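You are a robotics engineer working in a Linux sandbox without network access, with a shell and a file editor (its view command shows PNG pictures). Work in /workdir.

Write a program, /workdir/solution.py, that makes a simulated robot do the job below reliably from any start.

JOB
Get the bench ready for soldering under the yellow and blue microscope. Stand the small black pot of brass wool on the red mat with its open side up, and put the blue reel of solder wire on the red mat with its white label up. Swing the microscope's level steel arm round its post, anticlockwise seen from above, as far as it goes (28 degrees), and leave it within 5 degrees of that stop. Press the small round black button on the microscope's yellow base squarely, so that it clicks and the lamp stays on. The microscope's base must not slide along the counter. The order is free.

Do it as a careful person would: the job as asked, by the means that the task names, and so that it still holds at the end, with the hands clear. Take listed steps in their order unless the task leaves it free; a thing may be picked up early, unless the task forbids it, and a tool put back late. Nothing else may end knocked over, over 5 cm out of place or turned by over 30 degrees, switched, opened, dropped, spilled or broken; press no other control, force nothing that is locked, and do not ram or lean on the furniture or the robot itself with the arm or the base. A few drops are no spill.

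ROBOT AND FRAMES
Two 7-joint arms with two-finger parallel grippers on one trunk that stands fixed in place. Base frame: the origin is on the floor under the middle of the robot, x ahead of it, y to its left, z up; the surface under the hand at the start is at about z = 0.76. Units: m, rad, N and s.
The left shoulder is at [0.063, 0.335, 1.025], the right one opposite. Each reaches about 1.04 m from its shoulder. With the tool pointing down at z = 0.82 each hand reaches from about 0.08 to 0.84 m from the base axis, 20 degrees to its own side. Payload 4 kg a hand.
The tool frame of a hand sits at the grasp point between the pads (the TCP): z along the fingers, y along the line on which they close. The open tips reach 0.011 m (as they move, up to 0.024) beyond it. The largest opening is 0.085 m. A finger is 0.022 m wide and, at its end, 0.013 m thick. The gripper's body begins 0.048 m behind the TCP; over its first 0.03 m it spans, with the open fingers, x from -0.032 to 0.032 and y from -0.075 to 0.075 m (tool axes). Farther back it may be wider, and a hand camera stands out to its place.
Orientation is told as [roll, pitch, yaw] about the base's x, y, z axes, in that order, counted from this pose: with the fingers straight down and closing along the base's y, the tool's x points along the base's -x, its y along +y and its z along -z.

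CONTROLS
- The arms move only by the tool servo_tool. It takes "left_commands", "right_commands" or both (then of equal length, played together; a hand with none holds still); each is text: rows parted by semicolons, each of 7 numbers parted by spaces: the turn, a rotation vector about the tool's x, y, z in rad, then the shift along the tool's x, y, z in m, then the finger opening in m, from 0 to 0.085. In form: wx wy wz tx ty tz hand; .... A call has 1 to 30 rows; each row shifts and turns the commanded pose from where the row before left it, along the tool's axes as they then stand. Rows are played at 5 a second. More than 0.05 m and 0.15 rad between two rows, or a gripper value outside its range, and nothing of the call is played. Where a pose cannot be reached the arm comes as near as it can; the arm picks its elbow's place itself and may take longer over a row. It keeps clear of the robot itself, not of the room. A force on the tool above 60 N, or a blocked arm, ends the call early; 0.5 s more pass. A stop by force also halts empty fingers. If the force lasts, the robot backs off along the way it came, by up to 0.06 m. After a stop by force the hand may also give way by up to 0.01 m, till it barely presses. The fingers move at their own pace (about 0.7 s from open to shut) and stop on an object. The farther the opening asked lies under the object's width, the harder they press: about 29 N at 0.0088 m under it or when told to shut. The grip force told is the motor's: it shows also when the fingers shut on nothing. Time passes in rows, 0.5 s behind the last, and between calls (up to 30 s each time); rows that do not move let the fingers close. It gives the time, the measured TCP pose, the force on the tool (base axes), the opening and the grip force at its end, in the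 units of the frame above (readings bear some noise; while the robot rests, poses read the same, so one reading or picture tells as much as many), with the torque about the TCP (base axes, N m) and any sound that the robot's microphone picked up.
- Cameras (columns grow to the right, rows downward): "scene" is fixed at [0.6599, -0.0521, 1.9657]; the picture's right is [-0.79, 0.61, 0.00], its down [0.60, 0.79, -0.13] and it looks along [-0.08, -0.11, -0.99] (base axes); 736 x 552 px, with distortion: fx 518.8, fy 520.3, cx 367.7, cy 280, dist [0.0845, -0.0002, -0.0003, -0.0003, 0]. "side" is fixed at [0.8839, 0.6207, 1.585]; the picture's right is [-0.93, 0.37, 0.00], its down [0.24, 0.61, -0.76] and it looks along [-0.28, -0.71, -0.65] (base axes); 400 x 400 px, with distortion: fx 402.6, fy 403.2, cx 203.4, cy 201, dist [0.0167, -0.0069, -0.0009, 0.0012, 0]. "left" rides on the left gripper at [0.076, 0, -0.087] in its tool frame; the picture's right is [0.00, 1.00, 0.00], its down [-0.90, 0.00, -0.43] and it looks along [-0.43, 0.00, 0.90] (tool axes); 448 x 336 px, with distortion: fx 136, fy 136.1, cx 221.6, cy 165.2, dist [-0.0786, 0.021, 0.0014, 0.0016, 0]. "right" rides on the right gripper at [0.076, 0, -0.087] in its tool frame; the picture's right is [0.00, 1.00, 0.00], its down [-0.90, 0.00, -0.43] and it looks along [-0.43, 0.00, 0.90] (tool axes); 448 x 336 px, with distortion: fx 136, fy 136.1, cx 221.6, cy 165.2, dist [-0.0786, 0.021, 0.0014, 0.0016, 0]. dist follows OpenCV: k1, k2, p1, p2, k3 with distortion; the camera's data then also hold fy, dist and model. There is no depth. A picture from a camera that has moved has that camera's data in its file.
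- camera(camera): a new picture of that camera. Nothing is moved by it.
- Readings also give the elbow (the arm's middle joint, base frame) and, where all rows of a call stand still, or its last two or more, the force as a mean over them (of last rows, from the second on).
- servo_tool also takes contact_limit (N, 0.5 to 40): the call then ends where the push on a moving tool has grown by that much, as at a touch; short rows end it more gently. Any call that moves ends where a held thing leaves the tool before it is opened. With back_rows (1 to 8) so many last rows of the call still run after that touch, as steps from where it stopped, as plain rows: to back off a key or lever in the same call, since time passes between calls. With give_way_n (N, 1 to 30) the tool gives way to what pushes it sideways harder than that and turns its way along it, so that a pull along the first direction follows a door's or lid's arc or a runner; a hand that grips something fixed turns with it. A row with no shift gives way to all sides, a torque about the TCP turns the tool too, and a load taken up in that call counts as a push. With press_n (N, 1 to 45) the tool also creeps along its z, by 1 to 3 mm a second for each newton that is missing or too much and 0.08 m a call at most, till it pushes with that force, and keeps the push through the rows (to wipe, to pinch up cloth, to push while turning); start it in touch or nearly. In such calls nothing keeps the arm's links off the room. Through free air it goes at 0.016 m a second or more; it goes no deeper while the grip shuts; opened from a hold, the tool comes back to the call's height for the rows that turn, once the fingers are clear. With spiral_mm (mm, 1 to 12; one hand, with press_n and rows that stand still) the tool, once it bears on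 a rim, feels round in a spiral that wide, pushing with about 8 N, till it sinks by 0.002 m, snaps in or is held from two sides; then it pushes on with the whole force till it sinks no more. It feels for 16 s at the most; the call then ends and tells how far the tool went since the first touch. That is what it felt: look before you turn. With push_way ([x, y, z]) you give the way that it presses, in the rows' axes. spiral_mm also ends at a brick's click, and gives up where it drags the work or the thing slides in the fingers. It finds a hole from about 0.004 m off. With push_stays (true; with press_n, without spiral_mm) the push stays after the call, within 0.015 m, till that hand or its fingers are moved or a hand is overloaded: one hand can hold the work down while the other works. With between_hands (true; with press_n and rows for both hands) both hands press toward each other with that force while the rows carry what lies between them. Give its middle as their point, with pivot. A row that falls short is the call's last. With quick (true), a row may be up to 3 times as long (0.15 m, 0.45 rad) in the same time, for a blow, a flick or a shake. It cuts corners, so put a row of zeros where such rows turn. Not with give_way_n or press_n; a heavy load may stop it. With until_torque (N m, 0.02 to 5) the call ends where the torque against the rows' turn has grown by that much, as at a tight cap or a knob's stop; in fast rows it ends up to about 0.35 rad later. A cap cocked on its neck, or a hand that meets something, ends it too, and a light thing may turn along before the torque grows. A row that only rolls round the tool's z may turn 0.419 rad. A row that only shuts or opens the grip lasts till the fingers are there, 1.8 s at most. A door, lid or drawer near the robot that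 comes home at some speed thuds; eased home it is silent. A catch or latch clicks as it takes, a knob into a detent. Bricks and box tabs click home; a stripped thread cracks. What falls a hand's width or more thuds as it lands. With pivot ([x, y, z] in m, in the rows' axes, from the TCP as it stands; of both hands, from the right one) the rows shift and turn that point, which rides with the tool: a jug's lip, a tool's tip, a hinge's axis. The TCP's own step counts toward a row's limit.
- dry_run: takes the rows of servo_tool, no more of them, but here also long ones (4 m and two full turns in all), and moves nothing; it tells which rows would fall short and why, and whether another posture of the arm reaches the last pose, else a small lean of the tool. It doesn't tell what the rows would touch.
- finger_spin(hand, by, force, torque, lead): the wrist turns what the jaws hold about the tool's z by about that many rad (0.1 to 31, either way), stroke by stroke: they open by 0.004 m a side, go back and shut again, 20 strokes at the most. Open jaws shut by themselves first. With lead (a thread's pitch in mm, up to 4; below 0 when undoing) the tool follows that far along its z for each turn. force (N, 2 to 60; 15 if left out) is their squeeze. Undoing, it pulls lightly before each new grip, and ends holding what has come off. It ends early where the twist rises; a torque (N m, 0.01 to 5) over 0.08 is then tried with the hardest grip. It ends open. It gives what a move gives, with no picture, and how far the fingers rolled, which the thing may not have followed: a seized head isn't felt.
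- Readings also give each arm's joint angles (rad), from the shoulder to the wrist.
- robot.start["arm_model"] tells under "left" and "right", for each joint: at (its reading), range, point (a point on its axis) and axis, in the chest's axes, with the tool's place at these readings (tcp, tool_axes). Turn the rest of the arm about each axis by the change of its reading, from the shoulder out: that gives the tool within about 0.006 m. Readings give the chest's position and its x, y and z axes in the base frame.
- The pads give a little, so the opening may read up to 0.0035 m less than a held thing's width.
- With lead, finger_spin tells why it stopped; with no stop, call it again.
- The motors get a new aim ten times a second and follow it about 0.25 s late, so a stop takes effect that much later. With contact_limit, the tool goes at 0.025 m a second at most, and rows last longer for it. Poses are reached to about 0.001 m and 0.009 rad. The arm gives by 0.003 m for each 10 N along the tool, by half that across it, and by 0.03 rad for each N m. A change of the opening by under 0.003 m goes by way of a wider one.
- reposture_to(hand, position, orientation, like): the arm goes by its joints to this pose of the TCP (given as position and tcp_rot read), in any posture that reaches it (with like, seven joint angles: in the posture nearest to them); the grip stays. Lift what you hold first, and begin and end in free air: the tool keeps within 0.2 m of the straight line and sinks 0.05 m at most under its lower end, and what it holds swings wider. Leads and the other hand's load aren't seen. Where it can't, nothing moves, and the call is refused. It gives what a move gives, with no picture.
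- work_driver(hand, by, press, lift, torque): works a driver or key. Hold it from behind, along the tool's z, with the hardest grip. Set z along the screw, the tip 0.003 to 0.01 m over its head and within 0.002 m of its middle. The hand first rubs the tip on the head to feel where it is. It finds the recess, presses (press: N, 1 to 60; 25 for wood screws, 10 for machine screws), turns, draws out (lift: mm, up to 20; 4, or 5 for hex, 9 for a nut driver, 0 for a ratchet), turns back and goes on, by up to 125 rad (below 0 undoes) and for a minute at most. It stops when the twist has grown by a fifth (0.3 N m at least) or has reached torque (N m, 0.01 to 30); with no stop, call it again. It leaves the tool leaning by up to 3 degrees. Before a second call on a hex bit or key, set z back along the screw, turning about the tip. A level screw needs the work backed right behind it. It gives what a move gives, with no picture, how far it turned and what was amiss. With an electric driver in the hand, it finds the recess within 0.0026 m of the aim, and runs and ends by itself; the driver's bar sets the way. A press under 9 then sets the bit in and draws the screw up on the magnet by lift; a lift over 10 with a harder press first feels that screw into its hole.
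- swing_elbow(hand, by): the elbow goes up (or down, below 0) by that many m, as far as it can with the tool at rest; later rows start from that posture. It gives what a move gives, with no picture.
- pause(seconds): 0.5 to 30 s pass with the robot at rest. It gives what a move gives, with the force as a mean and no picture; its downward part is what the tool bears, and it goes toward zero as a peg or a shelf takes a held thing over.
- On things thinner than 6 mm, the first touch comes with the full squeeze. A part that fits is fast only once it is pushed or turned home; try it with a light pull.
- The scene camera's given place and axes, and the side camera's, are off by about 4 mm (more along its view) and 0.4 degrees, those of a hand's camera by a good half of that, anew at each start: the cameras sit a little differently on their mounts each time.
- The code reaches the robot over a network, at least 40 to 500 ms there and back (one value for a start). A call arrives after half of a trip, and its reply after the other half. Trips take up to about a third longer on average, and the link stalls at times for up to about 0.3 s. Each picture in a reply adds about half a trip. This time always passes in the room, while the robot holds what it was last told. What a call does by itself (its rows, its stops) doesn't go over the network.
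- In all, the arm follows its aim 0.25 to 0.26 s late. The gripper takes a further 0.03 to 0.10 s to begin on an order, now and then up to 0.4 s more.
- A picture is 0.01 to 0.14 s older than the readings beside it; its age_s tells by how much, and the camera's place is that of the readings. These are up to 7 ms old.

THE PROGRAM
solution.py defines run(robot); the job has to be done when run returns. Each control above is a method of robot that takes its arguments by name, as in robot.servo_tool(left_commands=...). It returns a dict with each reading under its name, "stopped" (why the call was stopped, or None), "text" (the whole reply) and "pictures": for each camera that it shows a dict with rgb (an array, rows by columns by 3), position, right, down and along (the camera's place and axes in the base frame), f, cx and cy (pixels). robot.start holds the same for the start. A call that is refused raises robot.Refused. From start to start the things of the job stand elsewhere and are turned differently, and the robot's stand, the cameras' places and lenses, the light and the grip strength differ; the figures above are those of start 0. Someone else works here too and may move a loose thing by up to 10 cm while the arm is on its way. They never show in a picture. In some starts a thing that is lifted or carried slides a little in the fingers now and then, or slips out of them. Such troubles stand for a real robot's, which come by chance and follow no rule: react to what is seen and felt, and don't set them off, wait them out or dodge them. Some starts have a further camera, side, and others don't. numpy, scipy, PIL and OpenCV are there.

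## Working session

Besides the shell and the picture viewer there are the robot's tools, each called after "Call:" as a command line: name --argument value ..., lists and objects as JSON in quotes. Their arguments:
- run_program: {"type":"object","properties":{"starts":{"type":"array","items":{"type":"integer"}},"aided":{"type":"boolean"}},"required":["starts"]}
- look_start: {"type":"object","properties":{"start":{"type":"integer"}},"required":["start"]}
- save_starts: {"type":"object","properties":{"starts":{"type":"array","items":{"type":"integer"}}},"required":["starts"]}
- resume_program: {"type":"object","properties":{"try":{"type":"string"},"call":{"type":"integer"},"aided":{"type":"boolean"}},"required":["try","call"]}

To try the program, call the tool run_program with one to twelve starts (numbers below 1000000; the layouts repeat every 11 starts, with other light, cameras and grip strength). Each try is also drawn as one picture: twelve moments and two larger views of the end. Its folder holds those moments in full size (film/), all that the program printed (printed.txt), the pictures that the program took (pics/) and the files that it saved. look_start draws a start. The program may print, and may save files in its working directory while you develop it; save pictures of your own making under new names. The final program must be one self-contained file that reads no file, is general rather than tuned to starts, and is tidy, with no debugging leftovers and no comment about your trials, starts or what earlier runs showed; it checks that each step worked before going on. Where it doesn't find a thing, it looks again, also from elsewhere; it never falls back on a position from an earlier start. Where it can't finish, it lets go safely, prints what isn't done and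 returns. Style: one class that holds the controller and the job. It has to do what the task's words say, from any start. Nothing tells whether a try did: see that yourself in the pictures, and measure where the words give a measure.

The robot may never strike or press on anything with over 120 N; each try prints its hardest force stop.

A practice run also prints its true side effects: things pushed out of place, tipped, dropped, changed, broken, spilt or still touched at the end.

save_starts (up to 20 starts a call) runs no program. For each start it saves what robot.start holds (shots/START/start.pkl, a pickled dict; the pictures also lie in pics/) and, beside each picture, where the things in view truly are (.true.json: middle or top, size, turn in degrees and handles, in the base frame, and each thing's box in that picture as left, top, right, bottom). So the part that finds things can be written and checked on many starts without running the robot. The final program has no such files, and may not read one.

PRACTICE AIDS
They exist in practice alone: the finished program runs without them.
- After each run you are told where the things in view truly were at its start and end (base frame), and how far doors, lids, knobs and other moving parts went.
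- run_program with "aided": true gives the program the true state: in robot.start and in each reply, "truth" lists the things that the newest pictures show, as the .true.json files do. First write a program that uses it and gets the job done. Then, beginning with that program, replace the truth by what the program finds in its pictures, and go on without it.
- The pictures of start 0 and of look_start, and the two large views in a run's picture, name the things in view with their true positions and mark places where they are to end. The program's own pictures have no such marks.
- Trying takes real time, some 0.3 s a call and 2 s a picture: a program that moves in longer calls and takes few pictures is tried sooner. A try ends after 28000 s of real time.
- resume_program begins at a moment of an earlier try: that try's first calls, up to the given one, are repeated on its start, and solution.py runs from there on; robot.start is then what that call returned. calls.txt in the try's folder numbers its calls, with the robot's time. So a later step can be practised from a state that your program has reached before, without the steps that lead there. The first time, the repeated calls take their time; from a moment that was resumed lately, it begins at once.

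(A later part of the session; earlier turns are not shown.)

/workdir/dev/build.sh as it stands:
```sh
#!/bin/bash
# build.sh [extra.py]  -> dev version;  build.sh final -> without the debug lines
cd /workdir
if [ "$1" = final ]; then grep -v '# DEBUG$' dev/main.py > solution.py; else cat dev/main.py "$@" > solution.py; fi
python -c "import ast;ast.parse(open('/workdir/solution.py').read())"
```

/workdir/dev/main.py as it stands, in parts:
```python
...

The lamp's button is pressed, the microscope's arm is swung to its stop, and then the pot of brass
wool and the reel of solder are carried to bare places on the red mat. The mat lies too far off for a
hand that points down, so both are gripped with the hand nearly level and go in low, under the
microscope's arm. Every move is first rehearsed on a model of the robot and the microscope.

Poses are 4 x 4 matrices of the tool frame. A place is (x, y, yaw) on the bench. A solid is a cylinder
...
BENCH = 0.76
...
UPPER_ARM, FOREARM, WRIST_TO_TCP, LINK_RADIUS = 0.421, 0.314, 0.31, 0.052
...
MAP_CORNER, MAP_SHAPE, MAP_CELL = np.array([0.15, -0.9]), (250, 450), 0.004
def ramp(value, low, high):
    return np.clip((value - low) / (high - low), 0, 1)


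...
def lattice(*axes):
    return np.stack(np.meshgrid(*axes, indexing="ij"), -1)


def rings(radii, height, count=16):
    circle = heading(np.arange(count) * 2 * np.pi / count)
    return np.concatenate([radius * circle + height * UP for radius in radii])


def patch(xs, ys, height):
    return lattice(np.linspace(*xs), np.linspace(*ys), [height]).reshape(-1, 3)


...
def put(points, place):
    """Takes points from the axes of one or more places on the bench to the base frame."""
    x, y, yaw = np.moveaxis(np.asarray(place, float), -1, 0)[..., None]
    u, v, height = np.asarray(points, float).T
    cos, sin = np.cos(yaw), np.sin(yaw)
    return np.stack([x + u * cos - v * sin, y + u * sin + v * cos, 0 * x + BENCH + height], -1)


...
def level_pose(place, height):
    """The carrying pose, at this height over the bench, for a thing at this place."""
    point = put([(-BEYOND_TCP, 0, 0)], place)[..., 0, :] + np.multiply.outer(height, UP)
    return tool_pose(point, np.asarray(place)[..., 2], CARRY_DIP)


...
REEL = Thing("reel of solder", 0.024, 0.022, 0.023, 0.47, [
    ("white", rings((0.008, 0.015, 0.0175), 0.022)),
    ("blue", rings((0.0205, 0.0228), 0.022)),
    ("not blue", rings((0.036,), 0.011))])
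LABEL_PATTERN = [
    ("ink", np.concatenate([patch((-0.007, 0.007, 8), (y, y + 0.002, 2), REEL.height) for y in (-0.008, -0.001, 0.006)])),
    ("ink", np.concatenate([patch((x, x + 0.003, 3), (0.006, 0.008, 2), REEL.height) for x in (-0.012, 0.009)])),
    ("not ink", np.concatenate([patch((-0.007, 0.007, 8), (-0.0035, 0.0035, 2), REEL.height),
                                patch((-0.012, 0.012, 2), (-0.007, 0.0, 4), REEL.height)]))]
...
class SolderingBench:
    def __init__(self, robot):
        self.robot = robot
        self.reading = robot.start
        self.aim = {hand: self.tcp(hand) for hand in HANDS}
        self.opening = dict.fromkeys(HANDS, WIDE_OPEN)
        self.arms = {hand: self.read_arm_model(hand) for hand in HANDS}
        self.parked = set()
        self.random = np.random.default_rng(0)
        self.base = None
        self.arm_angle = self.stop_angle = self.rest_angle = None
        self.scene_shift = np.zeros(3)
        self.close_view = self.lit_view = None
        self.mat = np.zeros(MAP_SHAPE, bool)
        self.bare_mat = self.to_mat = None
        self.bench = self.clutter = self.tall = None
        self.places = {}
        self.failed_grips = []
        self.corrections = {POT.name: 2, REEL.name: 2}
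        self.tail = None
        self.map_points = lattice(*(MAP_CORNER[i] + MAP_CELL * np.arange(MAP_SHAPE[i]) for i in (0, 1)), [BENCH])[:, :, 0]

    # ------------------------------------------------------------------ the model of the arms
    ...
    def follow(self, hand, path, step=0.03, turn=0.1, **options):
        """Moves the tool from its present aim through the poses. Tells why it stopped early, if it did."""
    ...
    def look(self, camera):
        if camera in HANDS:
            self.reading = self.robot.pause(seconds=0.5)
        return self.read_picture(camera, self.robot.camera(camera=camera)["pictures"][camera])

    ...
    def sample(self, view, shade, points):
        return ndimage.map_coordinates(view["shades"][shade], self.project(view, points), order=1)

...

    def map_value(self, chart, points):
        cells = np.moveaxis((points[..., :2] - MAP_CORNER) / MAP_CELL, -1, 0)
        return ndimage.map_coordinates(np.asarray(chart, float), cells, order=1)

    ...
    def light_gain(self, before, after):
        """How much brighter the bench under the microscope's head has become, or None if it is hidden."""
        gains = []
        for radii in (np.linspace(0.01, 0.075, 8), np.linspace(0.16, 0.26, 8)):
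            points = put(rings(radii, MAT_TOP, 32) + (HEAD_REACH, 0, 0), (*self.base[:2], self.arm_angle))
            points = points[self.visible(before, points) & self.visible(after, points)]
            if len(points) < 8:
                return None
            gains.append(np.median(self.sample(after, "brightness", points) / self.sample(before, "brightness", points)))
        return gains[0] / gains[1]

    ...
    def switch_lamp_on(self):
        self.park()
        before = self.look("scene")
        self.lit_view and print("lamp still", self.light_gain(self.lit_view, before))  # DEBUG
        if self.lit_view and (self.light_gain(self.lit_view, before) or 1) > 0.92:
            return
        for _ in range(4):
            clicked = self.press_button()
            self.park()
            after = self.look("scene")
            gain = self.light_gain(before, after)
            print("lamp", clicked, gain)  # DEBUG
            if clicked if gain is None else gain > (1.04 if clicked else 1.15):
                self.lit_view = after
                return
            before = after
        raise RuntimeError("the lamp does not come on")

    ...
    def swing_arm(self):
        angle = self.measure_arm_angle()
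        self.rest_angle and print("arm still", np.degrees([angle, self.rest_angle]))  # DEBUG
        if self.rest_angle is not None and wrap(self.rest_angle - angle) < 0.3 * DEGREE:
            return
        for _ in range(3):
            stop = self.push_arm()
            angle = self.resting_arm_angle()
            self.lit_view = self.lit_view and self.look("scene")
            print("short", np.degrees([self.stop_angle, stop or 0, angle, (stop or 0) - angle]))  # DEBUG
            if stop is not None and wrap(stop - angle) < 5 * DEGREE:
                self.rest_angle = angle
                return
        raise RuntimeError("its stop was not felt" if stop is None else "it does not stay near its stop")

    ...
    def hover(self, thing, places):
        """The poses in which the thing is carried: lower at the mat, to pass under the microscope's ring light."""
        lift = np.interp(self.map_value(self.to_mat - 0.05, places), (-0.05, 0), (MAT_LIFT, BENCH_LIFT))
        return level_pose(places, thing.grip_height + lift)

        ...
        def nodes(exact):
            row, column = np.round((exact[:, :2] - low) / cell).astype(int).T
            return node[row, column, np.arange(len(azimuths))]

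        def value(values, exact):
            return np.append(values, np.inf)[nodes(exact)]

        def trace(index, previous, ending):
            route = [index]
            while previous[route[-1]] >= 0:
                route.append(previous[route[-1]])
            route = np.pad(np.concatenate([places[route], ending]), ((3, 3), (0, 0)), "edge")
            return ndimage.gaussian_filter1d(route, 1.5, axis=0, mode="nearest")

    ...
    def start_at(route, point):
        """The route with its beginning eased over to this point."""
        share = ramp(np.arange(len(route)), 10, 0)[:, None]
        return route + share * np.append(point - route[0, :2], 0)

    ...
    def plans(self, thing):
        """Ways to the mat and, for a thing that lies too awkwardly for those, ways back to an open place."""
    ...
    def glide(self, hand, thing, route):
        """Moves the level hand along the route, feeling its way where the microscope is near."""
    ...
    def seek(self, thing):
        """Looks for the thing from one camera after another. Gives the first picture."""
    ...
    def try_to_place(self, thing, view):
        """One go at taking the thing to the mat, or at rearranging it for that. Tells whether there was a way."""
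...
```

```bash
cd /workdir; sed -n 820,1220p dev/main.py
```

```text
        return merit[near].max(initial=-1) > min(merit.max(initial=0) - 0.004, 0.001)

    def free_spots(self, thing):
        points, slack, merit = self.rate_mat(thing)
        spots = []
        for index in np.argsort(0.08 * np.linalg.norm(points - self.base[:2], axis=1) - merit):
            if slack[index] > -0.002 and all(np.linalg.norm(points[index] - spot) > 0.008 for spot in spots):
                spots.append(points[index])
        return spots[:3]

    def survey_clutter(self, thing, view):
        """Maps the bench, all that lies on it besides the thing, and that part of it which may be tall."""
        bare = ndimage.binary_opening(self.chart([view, self.close_view], "bare", 0.0) > 0.5)
        bench = np.arange(MAP_SHAPE[0])[:, None] > ndimage.median_filter(bare.argmax(0), 75) + 1
        clutter = bench & ~bare & (self.to_mat > 0.05) & ~self.disc(self.places[thing.name], thing.radius + 0.022)
        for other in (POT, REEL):
            if other is not thing and other.name in self.places:
                clutter |= self.disc(self.places[other.name], other.radius + 0.004)
        tall = ndimage.binary_opening(clutter & ~self.on_base(self.map_points, 0.01), iterations=3)
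        self.bench = bench
        self.clutter, self.tall = (ndimage.gaussian_filter(chart * 1.0, 0.01 / MAP_CELL) for chart in (clutter, tall))

    def open_places(self, hand):
        """Two places with room all round on the bare bench, ahead of this arm and short of the microscope."""
        room = ndimage.distance_transform_edt(self.bench & (self.clutter < 0.3), MAP_CELL)
        wanted = (self.base[0] - 0.23, 0.8 * self.arms[hand]["point"][1][1])
        cost = np.linalg.norm(self.map_points[..., :2] - wanted, axis=2) - 4 * np.minimum(room, 0.1)
        places = []
        for _ in range(2):
            places.append(self.map_points.reshape(-1, 3)[cost.argmin(), :2])
            cost[self.disc(places[-1], 0.1)] = np.inf
        return places

    def hover(self, thing, places):
        """The poses in which the thing is carried: lower at the mat, to pass under the microscope's ring light."""
        lift = np.interp(self.map_value(self.to_mat - 0.05, places), (-0.05, 0), (MAT_LIFT, BENCH_LIFT))
        return level_pose(places, thing.grip_height + lift)

    def finger_on_base(self, thing, places, play):
        """Whether a finger would come down on the microscope's base when opened this far beyond the thing."""
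        reach = thing.radius + play + FINGER_THICKNESS
        return self.on_base(put(patch((-0.03, 0.012, 2), (-reach, reach, 2), 0), places)).any(-1)

    def rate_places(self, hand, thing, places):
        """For the level hand at each place: its cost per metre, that of going down, and whether the air above is free."""
        poses = self.hover(thing, places)
        spheres = hand_spheres(poses)
        shoulder, wrist = self.arms[hand]["point"][1], spheres[:, -1]
        span = np.linalg.norm(wrist - shoulder, axis=1, keepdims=True)
        line = (wrist - shoulder) / span
        normal = (UP - line * line[:, 2:]) / np.sqrt(1 - line[:, 2:] ** 2)
        along = (UPPER_ARM ** 2 - FOREARM ** 2 + span ** 2) / (2 * span)
        elbow = shoulder + along * line + np.sqrt(np.maximum(UPPER_ARM ** 2 - along ** 2, 0)) * normal
        forearm = wrist[:, None] + np.array([0.15, 0.3, 0.5, 0.75, 1])[:, None] * (elbow - wrist)[:, None]
        microscope = self.microscope_solids()
        room = np.minimum((gap(spheres, microscope + self.trunk_solids()) - HAND_SPHERES[:, 3]).min(1),
                          gap(forearm, microscope + self.trunk_solids()[:1]).min(1) - LINK_RADIUS)
        bend = np.einsum("ij,ij->i", (wrist - elbow) / FOREARM, poses[:, :3, 2])
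        spheres[..., 2] = BENCH + ROD_HEIGHT
        headroom = gap(spheres, microscope) - HAND_SPHERES[:, 3]
        cramped = (headroom[:, 0] < 0.05) * sum(self.on_base(places, margin) for margin in (0.05, 0.07))
        front = put(patch((-0.12, 0.02, 5), (-0.075, 0.075, 5), 0), places)
        back = put(patch((-0.33, -0.155, 6), (-0.05, 0.05, 4), 0), places)
        cost = (1 + 40 * ramp(room, 0.07, 0.0) ** 3 + 4 * ramp(span[:, 0], 0.36, 0.29) + 4 * ramp(span[:, 0], 0.67, 0.72)
                + 4 * ramp(bend, 0.2, -0.2) + 3 * self.map_value(self.clutter, put(rings((0.02,), 0, 6), places)).mean(1)
                + 2 * self.map_value(self.tall, front).sum(1) + 4 * self.map_value(self.tall, back).sum(1) + cramped)
        cost[(room < 0.009) | (bend < -0.25) | (span[:, 0] > 0.725)] = np.inf
        descent = 0.1 * cost + self.map_value(self.clutter, front).sum(1)
        return cost, descent, headroom.min(1) > 0.04

    def rate_grips(self, hand, thing, places):
        """The cost of gripping the thing from each place. A grip that has failed is not tried again."""
        cost = self.rate_places(hand, thing, places)[1]
        cost += 2 * sum(self.finger_on_base(thing, places, play) for play in (0.0, 0.004, 0.007))
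        for grip in self.failed_grips:
            cost[(np.abs(places - grip) < (0.008, 0.008, 0.15)).all(1)] = np.inf
        return cost

    def plan_carry(self, hand, thing, spot):
        """The cheapest ways for this hand to take the thing to the spot, from where it is or from an open place.

        Each is a cost, the places that lead in behind the thing, and the places from there to the spot.
        """
        origins = [self.places[thing.name], *self.open_places(hand)]
        cell, azimuths = 0.0125, np.arange(-150, 151, 5) * DEGREE
        low, high = np.min([*origins, spot], 0) - (0.25, 0.25), np.max([*origins, spot], 0) + (0.1, 0.25)
        grid = lattice(np.arange(low[0], high[0], cell), np.arange(low[1], high[1], cell), azimuths)
        to_wrist = level_pose(grid, thing.grip_height)[..., :3, :] @ (0, 0, -WRIST_TO_TCP, 1) - self.arms[hand]["point"][1]
        usable = (np.linalg.norm(to_wrist[..., :2], axis=3) > 0.285) & (np.linalg.norm(to_wrist, axis=3) < 0.725)
        usable[0] = usable[:, 0] = usable[:, :, 0] = False
        places = grid[usable]
        ratings = [self.rate_places(hand, thing, part) for part in np.array_split(places, 20)]
        cost, descent, free_above = map(np.concatenate, zip(*ratings))
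        node = np.full(usable.shape, -1)
        node[usable] = np.where(np.isfinite(cost), np.arange(len(places)), -1)
        edges = []
        for offset in list(itertools.product((-1, 0, 1), repeat=3))[:13]:
            neighbour = np.roll(node, offset, (0, 1, 2))
            first, second = (side[(node >= 0) & (neighbour >= 0)] for side in (node, neighbour))
            length = np.linalg.norm(np.multiply(offset, (cell, cell, 0.018)))
            edges.append((length * (cost[first] + cost[second]) / 2, first, second))
        weight, first, second = map(np.concatenate, zip(*edges))
        graph = coo_matrix((weight, (first, second)), (len(places),) * 2).tocsr()

        def nodes(exact):
            row, column = np.round((exact[:, :2] - low) / cell).astype(int).T
            return node[row, column, np.arange(len(azimuths))]

        def value(values, exact):
            return np.append(values, np.inf)[nodes(exact)]

        def trace(index, previous, ending):
            route = [index]
            while previous[route[-1]] >= 0:
                route.append(previous[route[-1]])
            route = np.pad(np.concatenate([places[route], ending]), ((3, 3), (0, 0)), "edge")
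            return ndimage.gaussian_filter1d(route, 1.5, axis=0, mode="nearest")

        goals = lattice(spot[:1], spot[1:], azimuths)[0, 0]
        gates = behind(goals, STAND_OFF)
        to_air, toward_air, _ = dijkstra(graph, False, np.flatnonzero(free_above & np.isfinite(cost)), True, min_only=True)
        arrival = value(to_air + descent, gates) + self.rate_places(hand, thing, goals)[1]
        end = arrival.argmin()
        if not np.isfinite(arrival[end]):
            return []
        to_goal, toward_goal = dijkstra(graph, False, nodes(gates)[end], True)
        last_leg = np.linspace(gates[end], goals[end], 5)[1:]
        plans = []
        for at in origins:
            starts = lattice(at[:1], at[1:], azimuths)[0, 0]
            entries = behind(starts, STAND_OFF)
            total = (value(to_air + 0.5 * descent + 0.5 * ~free_above, entries)
                     + self.rate_grips(hand, thing, starts) + value(to_goal, starts))
            total += np.abs(self.tail_error(thing, azimuths)) > 0.8 * TAIL_TOLERANCE if at is origins[0] else 1.7
            plans += [(total[i], self.start_at(trace(nodes(entries)[i], toward_air, last_leg[:0]), entries[i, :2])[::-1],
                       self.start_at(trace(nodes(starts)[i], toward_goal, last_leg), at))
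                      for i in np.argsort(total)[:8:2] if total[i] < 20]
        return sorted(plans, key=lambda plan: plan[0])

    @staticmethod
    def start_at(route, point):
        """The route with its beginning eased over to this point."""
        share = ramp(np.arange(len(route)), 10, 0)[:, None]
        return route + share * np.append(point - route[0, :2], 0)

    def tail_error(self, thing, azimuth):
        """How far the reel's stiff wire end has to turn to be clear of the fingers, and later of the pot.

        It is to point ahead of the level hand, or back at it if the pot is on the mat already.
        """
        if thing is not REEL or self.tail is None:
            return 0 * azimuth
        return wrap(azimuth + np.pi * self.on_mat(POT) - self.tail)

    def plans(self, thing):
        """Ways to the mat and, for a thing that lies too awkwardly for those, ways back to an open place."""
        goals = list(itertools.product(HANDS, self.free_spots(thing)))
        if goals and not self.on_mat(thing):
            goals += [(hand, self.open_places(HANDS[0])[0]) for hand in HANDS]
        for hand, spot in goals:
            plans = self.plan_carry(hand, thing, spot)
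            print("plans", thing.name, hand, np.round(self.places[thing.name], 4), np.round(spot - self.base[:2], 4), [(round(float(c), 2), *np.round(r[0, :2], 2).tolist(), round(r[0, 2] / DEGREE)) for c, w, r in plans[:3]])  # DEBUG
            for _, way_in, route in plans:
                yield hand, way_in, route

    # ------------------------------------------------------------------ the pot and the reel

    def glide(self, hand, thing, route):
        """Moves the level hand along the route, feeling its way where the microscope is near."""
        poses = self.hover(thing, route)
        tight = (gap(hand_spheres(poses), self.microscope_solids()) - HAND_SPHERES[:, 3]).min(1) < 0.035
        tight = ndimage.binary_closing(np.pad(tight, 8, "edge"), iterations=4)[8:-8]
        for part in np.split(np.arange(len(poses)), np.flatnonzero(np.diff(tight)) + 1):
            options = {"step": 0.005, "contact_limit": 7} if tight[part[0]] else {"step": 0.02, "turn": 0.07}
            stopped = self.follow(hand, poses[part], **options)
            if stopped:
                return stopped
        return None

    def holds(self, hand, thing):
        width = self.reading[hand + "_gripper_width"]
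        return abs(width - 2 * thing.radius + 0.0015) < 0.0045 and self.reading[hand + "_finger_force"] > 5

    def grip(self, hand, thing):
        self.set_fingers(hand, 2 * thing.radius - 0.014)
        print("  grip", self.reading[hand + "_gripper_width"], self.reading[hand + "_finger_force"])  # DEBUG
        return self.holds(hand, thing)

    def lower(self, hand, pose):
        """Takes the open fingers gently down round a thing. Tells whether they came low enough to grip it."""
        if self.follow(hand, [pose], 0.003, contact_limit=4):
            self.move(hand, [raised(pose, self.aim[hand][2, 3] + 0.001)])
            print("  touched", round(self.aim[hand][2, 3] - pose[2, 3], 4))  # DEBUG
        return self.aim[hand][2, 3] < pose[2, 3] + 0.012

    def rearrange(self, thing, shift, turn):
        """Looks at the thing from above and, with a grip from there, shifts and turns it as told.

        Tells whether a hand could get there.
        """
        def way(azimuth):
            low = thing.grip_height + 0.004
            high = low + 0.04 * shift.any()
            share, height = np.transpose([(0, 0.3), (0, 0.08), (0, low), (0, high), (0.5, high),
                                          (1, high), (1, low), (1, 0.08), (1, 0.3)])
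            points = np.column_stack([at + share[:, None] * shift, floor + height])
            return tool_pose(points, azimuth + share * turn, np.pi / 2)

        def risk(path):
            fingers = path[2, :3, 3] + np.outer((-0.045, 0.045), path[2, :3, 1])
            tall = self.map_value(self.tall, hand_spheres(subdivide(path[2:6], 0.02)))
            return tall.sum(1).max() + 2 * self.map_value(self.clutter, fingers).sum()

        at, tail = self.places[thing.name], self.tail
        floor = BENCH + self.support(at[None])[0]
        azimuths = np.arange(8) * np.pi / 4
        if thing is REEL and tail is not None:
            azimuths = tail + np.array([-35, 5, 145, 185]) * DEGREE
        risks = np.array([risk(way(azimuth)) for azimuth in azimuths])
        azimuths = azimuths[risks < risks.min() + 0.3]
        hand, index = self.any_hand_ready([way(azimuth) for azimuth in azimuths])
        if not hand:
            return False
        try:
            self.move(hand, way(azimuths[index])[1:2], 0.02)
            expected, at = at, self.find_close_by(hand, thing, at)
            print("  from above", hand, at, "shift", np.round(shift, 3), "turn by", round(turn / DEGREE))  # DEBUG
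            as_expected = at is not None and np.linalg.norm(at - expected) < 0.02
            if as_expected and (turn or shift.any()) and (tail is None or abs(wrap(self.tail - tail)) < 0.3):
                path = way(azimuths[index])
                self.opening[hand] = 2 * thing.radius + 0.016
                self.move(hand, path[1:2], 0.005)
                if self.lower(hand, path[2]) and self.grip(hand, thing):
                    if not self.follow(hand, path[3:4], 0.005):
                        self.follow(hand, path[4:6], 0.015, 0.08, until_torque=0.5)
                    print("  rearranged", self.reading["stopped"])  # DEBUG
                    if self.holds(hand, thing):
                        self.set_down(hand, thing)
                self.set_fingers(hand, 2 * thing.radius + 0.016)
                self.move(hand, [raised(self.aim[hand], floor + 0.08)], 0.008)
                self.find_close_by(hand, thing, self.aim[hand][:2, 3])
        finally:
            self.set_fingers(hand, WIDE_OPEN)
            self.follow(hand, [raised(self.aim[hand], floor + 0.3)], 0.025)
        return True

    def pick_up(self, hand, thing, route):
        """From behind the route's beginning, grips and lifts the thing. Gives the route as corrected, or None."""
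        planned, tail_error = route[0, :2], abs(self.tail_error(thing, route[0, 2]))
        for _ in range(3):
            at = self.find_close_by(hand, thing, route[0])
            print("  seen", thing.name, at, route[0])  # DEBUG
            if (at is None or np.linalg.norm(at - planned) > 0.025
                    or abs(self.tail_error(thing, route[0, 2])) > max(tail_error, TAIL_TOLERANCE) + 0.1):
                return None
            route = self.start_at(route, at)
            back, above = self.hover(thing, np.array([behind(route[0], STAND_OFF), route[0]]))
            low = level_pose(route[0], thing.grip_height + self.support(at[None])[0])
            self.opening[hand] = 2 * (thing.radius + (0.004 if self.finger_on_base(thing, route[0], 0.025) else 0.016))
            self.move(hand, [back, above], 0.012)
            if not self.lower(hand, low):
                self.failed_grips.append(route[0])
                self.move(hand, [above, back], 0.008)
                return None
            again = self.find_close_by(hand, thing, at)
            if again is not None and np.linalg.norm(again - at) < 0.008:
                if self.grip(hand, thing) and not self.follow(hand, [above], 0.005) and self.holds(hand, thing):
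                    return route
                print("  lost", self.reading["stopped"], self.reading.get("heard"), self.reading[hand + "_gripper_width"], self.reading[hand + "_position"])  # DEBUG
                self.set_fingers(hand, 2 * thing.radius + 0.01)
            print("  no grip", self.reading["stopped"])  # DEBUG
            self.move(hand, [above], 0.008)
            self.opening[hand] = WIDE_OPEN
            self.move(hand, [back], 0.008)
        return None

    def set_down(self, hand, thing):
        """Lowers what the hand holds till it stands, lets go and rises again."""
        above = self.aim[hand]
        below = raised(above, BENCH + thing.grip_height + self.support(above[None, :2, 3])[0] - 0.004)
        stopped = self.follow(hand, [below], 0.001, contact_limit=3.5)
        print("  down", bool(stopped), self.reading[hand + "_position"], self.reading[hand + "_wrist_force"])  # DEBUG
        self.look(hand)  # DEBUG
        self.set_fingers(hand, 2 * thing.radius + 0.01)
        self.follow(hand, [above], 0.005)

    def carry(self, hand, thing, way_in, route):
        """Takes the thing along the route. However it goes, the hand comes back empty by the same way."""
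        way_back = way_in[::-1]
        try:
            self.opening[hand] = WIDE_OPEN
            self.move(hand, [level_pose(way_in[0], 0.1)], 0.025)
            if self.follow(hand, self.hover(thing, way_in[:1]), 0.005, contact_limit=5) or self.glide(hand, thing, way_in):
                return
            route = self.pick_up(hand, thing, route)
            if route is None:
                return
            way_back = np.concatenate([route[::-1], way_back])
            self.look(hand)  # DEBUG
            stopped = self.glide(hand, thing, route)
            print("  carried", stopped, self.reading[hand + "_gripper_width"], self.reading[hand + "_position"])  # DEBUG
            self.look(hand)  # DEBUG
            if self.holds(hand, thing) and not stopped:
                self.set_down(hand, thing)
        finally:
            self.come_back(hand, thing, way_back)

    def come_back(self, hand, thing, way):
        """Backs out along the way and rises. A thing still held is put down where the way ends."""
        def rest_of(way):
            return way[np.abs(self.hover(thing, way) - self.aim[hand]).sum((1, 2)).argmin():]

        self.places.pop(thing.name, None)
        if not self.holds(hand, thing):
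            self.set_fingers(hand, WIDE_OPEN)
            way = rest_of(way)
            self.glide(hand, thing, way[:9])
            view = self.look(hand)
            self.note_thing(view, thing, way[0], 0.12, expected=True)
            self.align_mat(view)
            print("  left at", self.places.get(thing.name))  # DEBUG
        if all(self.glide(hand, thing, rest_of(way)) for _ in range(3)):
            raise RuntimeError(f"the {hand} hand is caught on its way back")
        if self.holds(hand, thing):
            self.set_down(hand, thing)
        self.follow(hand, [level_pose(way[-1], ENTRY_HEIGHT)], 0.025)
        self.set_fingers(hand, WIDE_OPEN)

    def seek(self, thing):
        """Looks for the thing from one camera after another. Gives the first picture."""
        views = []
        for view in self.overviews():
            views.append(view)
            self.find_on_bench(view, REEL if thing is POT else POT)
            if self.find_on_bench(view, thing):
                return views[0]
        raise RuntimeError("it was not found standing the right way up")

    def try_to_place(self, thing, view):
        """One go at taking the thing to the mat, or at rearranging it for that. Tells whether there was a way."""
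        self.survey_clutter(thing, view)
        if thing is REEL and self.tail is None and self.rearrange(REEL, np.zeros(2), 0) and self.tail is not None:
            return True
        for hand, way_in, route in self.plans(thing):
            path = [level_pose(way_in[0], ENTRY_HEIGHT), *self.hover(thing, way_in),
                    level_pose(route[0], thing.grip_height), *self.hover(thing, route),
                    level_pose(route[-1], thing.grip_height)]
            shift, turn = np.round(route[0, :2] - self.places[thing.name], 3), self.tail_error(thing, route[0, 2])
            self.park(but=hand)
            if shift.any() or abs(turn) > TAIL_TOLERANCE:
                if self.postures_for(hand, [path]) and self.rearrange(thing, shift, turn):
                    return True
            if not shift.any() and self.get_ready(hand, [path]) is not None:
                self.carry(hand, thing, way_in, route)
                return True
        return False

    def put_on_mat(self, thing):
        if self.bare_mat is None:
            self.survey_mat()
        for _ in range(8):
            view = self.seek(thing)
            if self.on_mat(thing):
                self.corrections[thing.name] -= 1
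                if self.corrections[thing.name] < 0 or self.well_placed(thing):
                    break
            if not self.try_to_place(thing, view):
                break
        if not self.on_mat(thing):
            raise RuntimeError("no safe way to carry it there has worked")
        self.corrections[thing.name] = 0

    # ------------------------------------------------------------------ the job

    def attempt(self, step, *arguments):
        """Gives what kept the step from being done, or None."""
        try:
            step(*arguments)
        except (RuntimeError, self.robot.Refused) as trouble:
            print("trouble", trouble)  # DEBUG
            return str(trouble)
        return None

    def run(self):
        trouble = self.attempt(self.locate_microscope)
        if trouble:
            print(f"Nothing is done: {trouble}.")
            return
        microscope = [("switching the lamp on", self.switch_lamp_on), ("swinging the microscope's arm", self.swing_arm)]
        things = [(f"putting the {thing.name} on the mat", self.put_on_mat, thing) for thing in (REEL, POT)]
        # Each step comes up twice: the second time it is checked, and made good if it no longer holds.
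        troubles = {name: self.attempt(*step) for name, *step in microscope + things + things + microscope}
        troubles["taking the hands clear"] = self.attempt(self.park)
        for name, trouble in troubles.items():
            print(f"NOT done: {name}: {trouble}." if trouble else f"Done: {name}.")


def run(robot):
    SolderingBench(robot).run()
```

```bash
cd /workdir; ls runs | tail -12; ls runs/018_start28; awk 'length > 120 && !/# DEBUG$/ {print FILENAME": "FNR": "length}' dev/main.py; python -m pyflakes --version 2>/dev/null; python -m pylint --version 2>/dev/null | head -1
```

```text
015_start24
015_start25
016_start0
016_start7
017_start0
017_start7
018_start26
018_start27
018_start28
018_start29
018_start30
018_start33
calls.txt
film
film.png
pics
printed.txt
solution.py
dev/main.py: 166: 122
dev/main.py: 206: 122
dev/main.py: 623: 121
dev/main.py: 864: 122
dev/main.py: 883: 121
dev/main.py: 884: 121
dev/main.py: 907: 123
dev/main.py: 940: 123
dev/main.py: 954: 121
dev/main.py: 1112: 123
```

View /workdir/runs/018_start28/film.png

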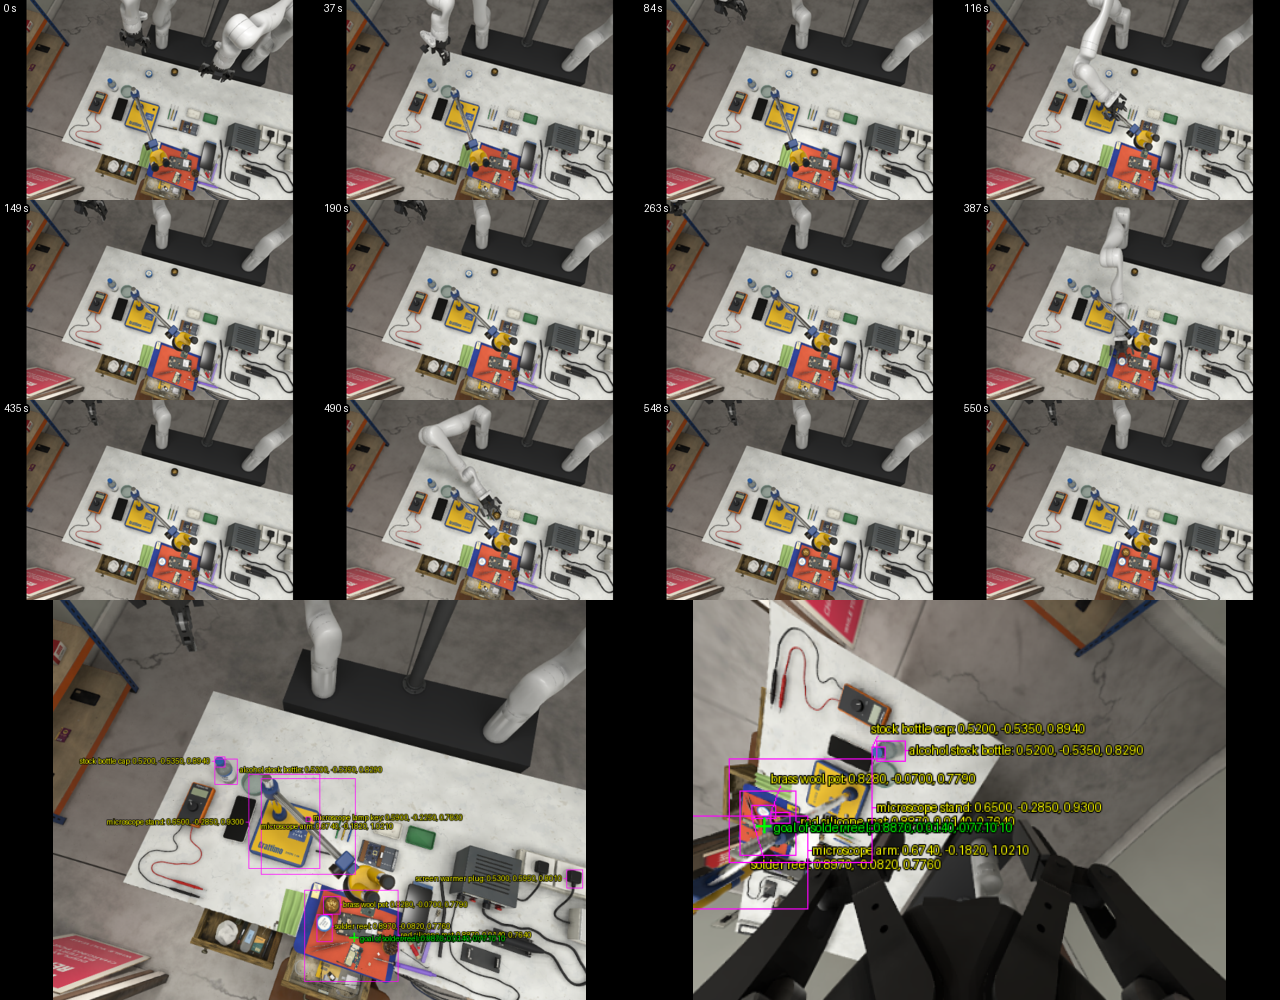

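```bash
cd /workdir; cp dev/main.py dev/main_v3.py; python - <<'EOF'
import re
p='dev/main.py'
s=open(p).read()
def rep(a,b):
    global s
    assert s.count(a)==1,(s.count(a),a)
    s=s.replace(a,b)
rep('''The lamp's button is pressed, the microscope's arm is swung to its stop, and then the pot of brass
wool and the reel of solder are carried to bare places on the red mat. The mat lies too far off for a
hand that points down, so both are gripped with the hand nearly level and go in low, under the
microscope's arm. Every move is first rehearsed on a model of the robot and the microscope.
''','''The lamp's button is pressed, the microscope's arm is swung to its stop, and then the reel of solder
and the pot of brass wool are carried to bare places on the red mat. The mat lies too far off for a
hand that points down, so both are gripped with the hand nearly level and go in low, under the
microscope's arm. A thing that lies awkwardly for that grip is first turned or shifted from above.
Every move is rehearsed on a model of the robot and the microscope, and at the end each step is
checked once more.
''')
rep('''    ("ink", np.concatenate([patch((-0.007, 0.007, 8), (y, y + 0.002, 2), REEL.height) for y in (-0.008, -0.001, 0.006)])),
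''','''    ("ink", np.concatenate([patch((-0.007, 0.007, 8), (y, y + 0.002, 2), REEL.height)
                            for y in (-0.008, -0.001, 0.006)])),
''')
rep('''        self.map_points = lattice(*(MAP_CORNER[i] + MAP_CELL * np.arange(MAP_SHAPE[i]) for i in (0, 1)), [BENCH])[:, :, 0]
''','''        xs, ys = (corner + MAP_CELL * np.arange(count) for corner, count in zip(MAP_CORNER, MAP_SHAPE))
        self.map_points = lattice(xs, ys, [BENCH])[:, :, 0]
''')
rep('''            gains.append(np.median(self.sample(after, "brightness", points) / self.sample(before, "brightness", points)))
''','''            then, now = (self.sample(view, "brightness", points) for view in (before, after))
            gains.append(np.median(now / then))
''')
rep('''        cost = (1 + 40 * ramp(room, 0.07, 0.0) ** 3 + 4 * ramp(span[:, 0], 0.36, 0.29) + 4 * ramp(span[:, 0], 0.67, 0.72)
                + 4 * ramp(bend, 0.2, -0.2) + 3 * self.map_value(self.clutter, put(rings((0.02,), 0, 6), places)).mean(1)
                + 2 * self.map_value(self.tall, front).sum(1) + 4 * self.map_value(self.tall, back).sum(1) + cramped)
''','''        strain = ramp(span[:, 0], 0.36, 0.29) + ramp(span[:, 0], 0.67, 0.72) + ramp(bend, 0.2, -0.2)
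        in_the_way = (3 * self.map_value(self.clutter, put(rings((0.02,), 0, 6), places)).mean(1)
                      + 2 * self.map_value(self.tall, front).sum(1) + 4 * self.map_value(self.tall, back).sum(1))
        cost = 1 + 40 * ramp(room, 0.07, 0.0) ** 3 + 4 * strain + in_the_way + cramped
''')
rep('''        """For the level hand at each place: its cost per metre, that of going down, and whether the air above is free."""
''','''        """For the level hand at each place: the cost per metre, that of going down, and whether it can rise there."""
''')
rep('''        to_wrist = level_pose(grid, thing.grip_height)[..., :3, :] @ (0, 0, -WRIST_TO_TCP, 1) - self.arms[hand]["point"][1]
''','''        wrists = level_pose(grid, thing.grip_height)[..., :3, :] @ (0, 0, -WRIST_TO_TCP, 1)
        to_wrist = wrists - self.arms[hand]["point"][1]
''')
rep('''        to_air, toward_air, _ = dijkstra(graph, False, np.flatnonzero(free_above & np.isfinite(cost)), True, min_only=True)
''','''        exits = np.flatnonzero(free_above & np.isfinite(cost))
        to_air, toward_air, _ = dijkstra(graph, directed=False, indices=exits, return_predecessors=True, min_only=True)
''')
rep('''        to_goal, toward_goal = dijkstra(graph, False, nodes(gates)[end], True)
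''','''        to_goal, toward_goal = dijkstra(graph, directed=False, indices=nodes(gates)[end], return_predecessors=True)
''')
rep('''            plans += [(total[i], self.start_at(trace(nodes(entries)[i], toward_air, last_leg[:0]), entries[i, :2])[::-1],
                       self.start_at(trace(nodes(starts)[i], toward_goal, last_leg), at))
                      for i in np.argsort(total)[:8:2] if total[i] < 20]
''','''            for i in np.argsort(total)[:8:2]:
                if total[i] < 20:
                    way_out = self.start_at(trace(nodes(entries)[i], toward_air, last_leg[:0]), entries[i, :2])
                    route = self.start_at(trace(nodes(starts)[i], toward_goal, last_leg), at)
                    plans.append((total[i], way_out[::-1], route))
''')
rep('''            if self.follow(hand, self.hover(thing, way_in[:1]), 0.005, contact_limit=5) or self.glide(hand, thing, way_in):
                return
''','''            stopped = self.follow(hand, self.hover(thing, way_in[:1]), 0.005, contact_limit=5)
            if stopped or self.glide(hand, thing, way_in):
                return
''')
rep('''        stopped = self.follow(hand, [below], 0.001, contact_limit=3.5)
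        print("  down", bool(stopped), ''','''        self.follow(hand, [below], 0.001, contact_limit=3.5)
        print("  down", bool(self.reading["stopped"]), ''')
rep('''            self.lit_view = self.lit_view and self.look("scene")
''','''            if self.lit_view:
                self.lit_view = self.look("scene")
''')
rep('''        for _ in range(8):
            view = self.seek(thing)
''','''        for goes_left in range(8, -1, -1):
            view = self.seek(thing)
''')
rep('''            if not self.try_to_place(thing, view):
                break
''','''            if not goes_left or not self.try_to_place(thing, view):
                break
''')
rep('''            if clicked if gain is None else gain > (1.04 if clicked else 1.15):
''','''            lit = clicked if gain is None else gain > (1.04 if clicked else 1.15)
            if lit:
''')
open(p,'w').write(s)
EOF
awk 'length > 120 && !/# DEBUG$/ {print FILENAME": "FNR": "length}' dev/main.py
dev/build.sh final; python - <<'EOF'
import ast,re,collections
src=open('/workdir/solution.py').read()
t=ast.parse(src)
# unused module names / methods / locals
words=collections.Counter(re.findall(r'[A-Za-z_]\w*',src))
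for n in ast.walk(t):
    if isinstance(n,ast.FunctionDef):
        if words[n.name]<2: print('unused def',n.name)
        st={x.id for x in ast.walk(n) if isinstance(x,ast.Name) and isinstance(x.ctx,ast.Store)}|{a.arg for a in n.args.args}
        ld={x.id for x in ast.walk(n) if isinstance(x,ast.Name) and isinstance(x.ctx,ast.Load)}
        u=st-ld-{'_'}
        if u: print(n.name,u)
st={x.id for n in t.body if isinstance(n,ast.Assign) for x in ast.walk(n) if isinstance(x,ast.Name) and isinstance(x.ctx,ast.Store)}
print([s for s in st if words[s]<2])
attrs=collections.Counter(x.attr for x in ast.walk(t) if isinstance(x,ast.Attribute) and isinstance(x.value,ast.Name) and x.value.id=='self' and isinstance(x.ctx,ast.Load))
sta={x.attr for x in ast.walk(t) if isinstance(x,ast.Attribute) and isinstance(x.value,ast.Name) and x.value.id=='self' and isinstance(x.ctx,ast.Store)}
print([a for a in sta if not attrs[a]])
for sh in ("yellow","brass","blue","red","dark","light","white","bare","ink","brightness"): print(sh, src.count('"'+sh+'"'), end='; ')
EOF
grep -n "print\|DEBUG\|truth\|open(" solution.py; wc -l solution.py
```

```text
unused def __init__
map_value {'self'}
[]
[]
yellow 6; brass 3; blue 4; red 4; dark 2; light 2; white 2; bare 2; ink 4; brightness 3; 1191:            print(f"Nothing is done: {trouble}.")
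1199:            print(f"NOT done: {name}: {trouble}." if trouble else f"Done: {name}.")
1203 solution.py
```

```bash
cd /workdir; python - <<'EOF'
p='dev/main.py'
s=open(p).read()
a='''    def map_value(self, chart, points):
'''
assert s.count(a)==1
s=s.replace(a,'''    @staticmethod
    def map_value(chart, points):
''')
open(p,'w').write(s)
EOF
dev/build.sh final; md5sum solution.py
```

```text
57574cc6964d109707a281e9946869a3  solution.py
```

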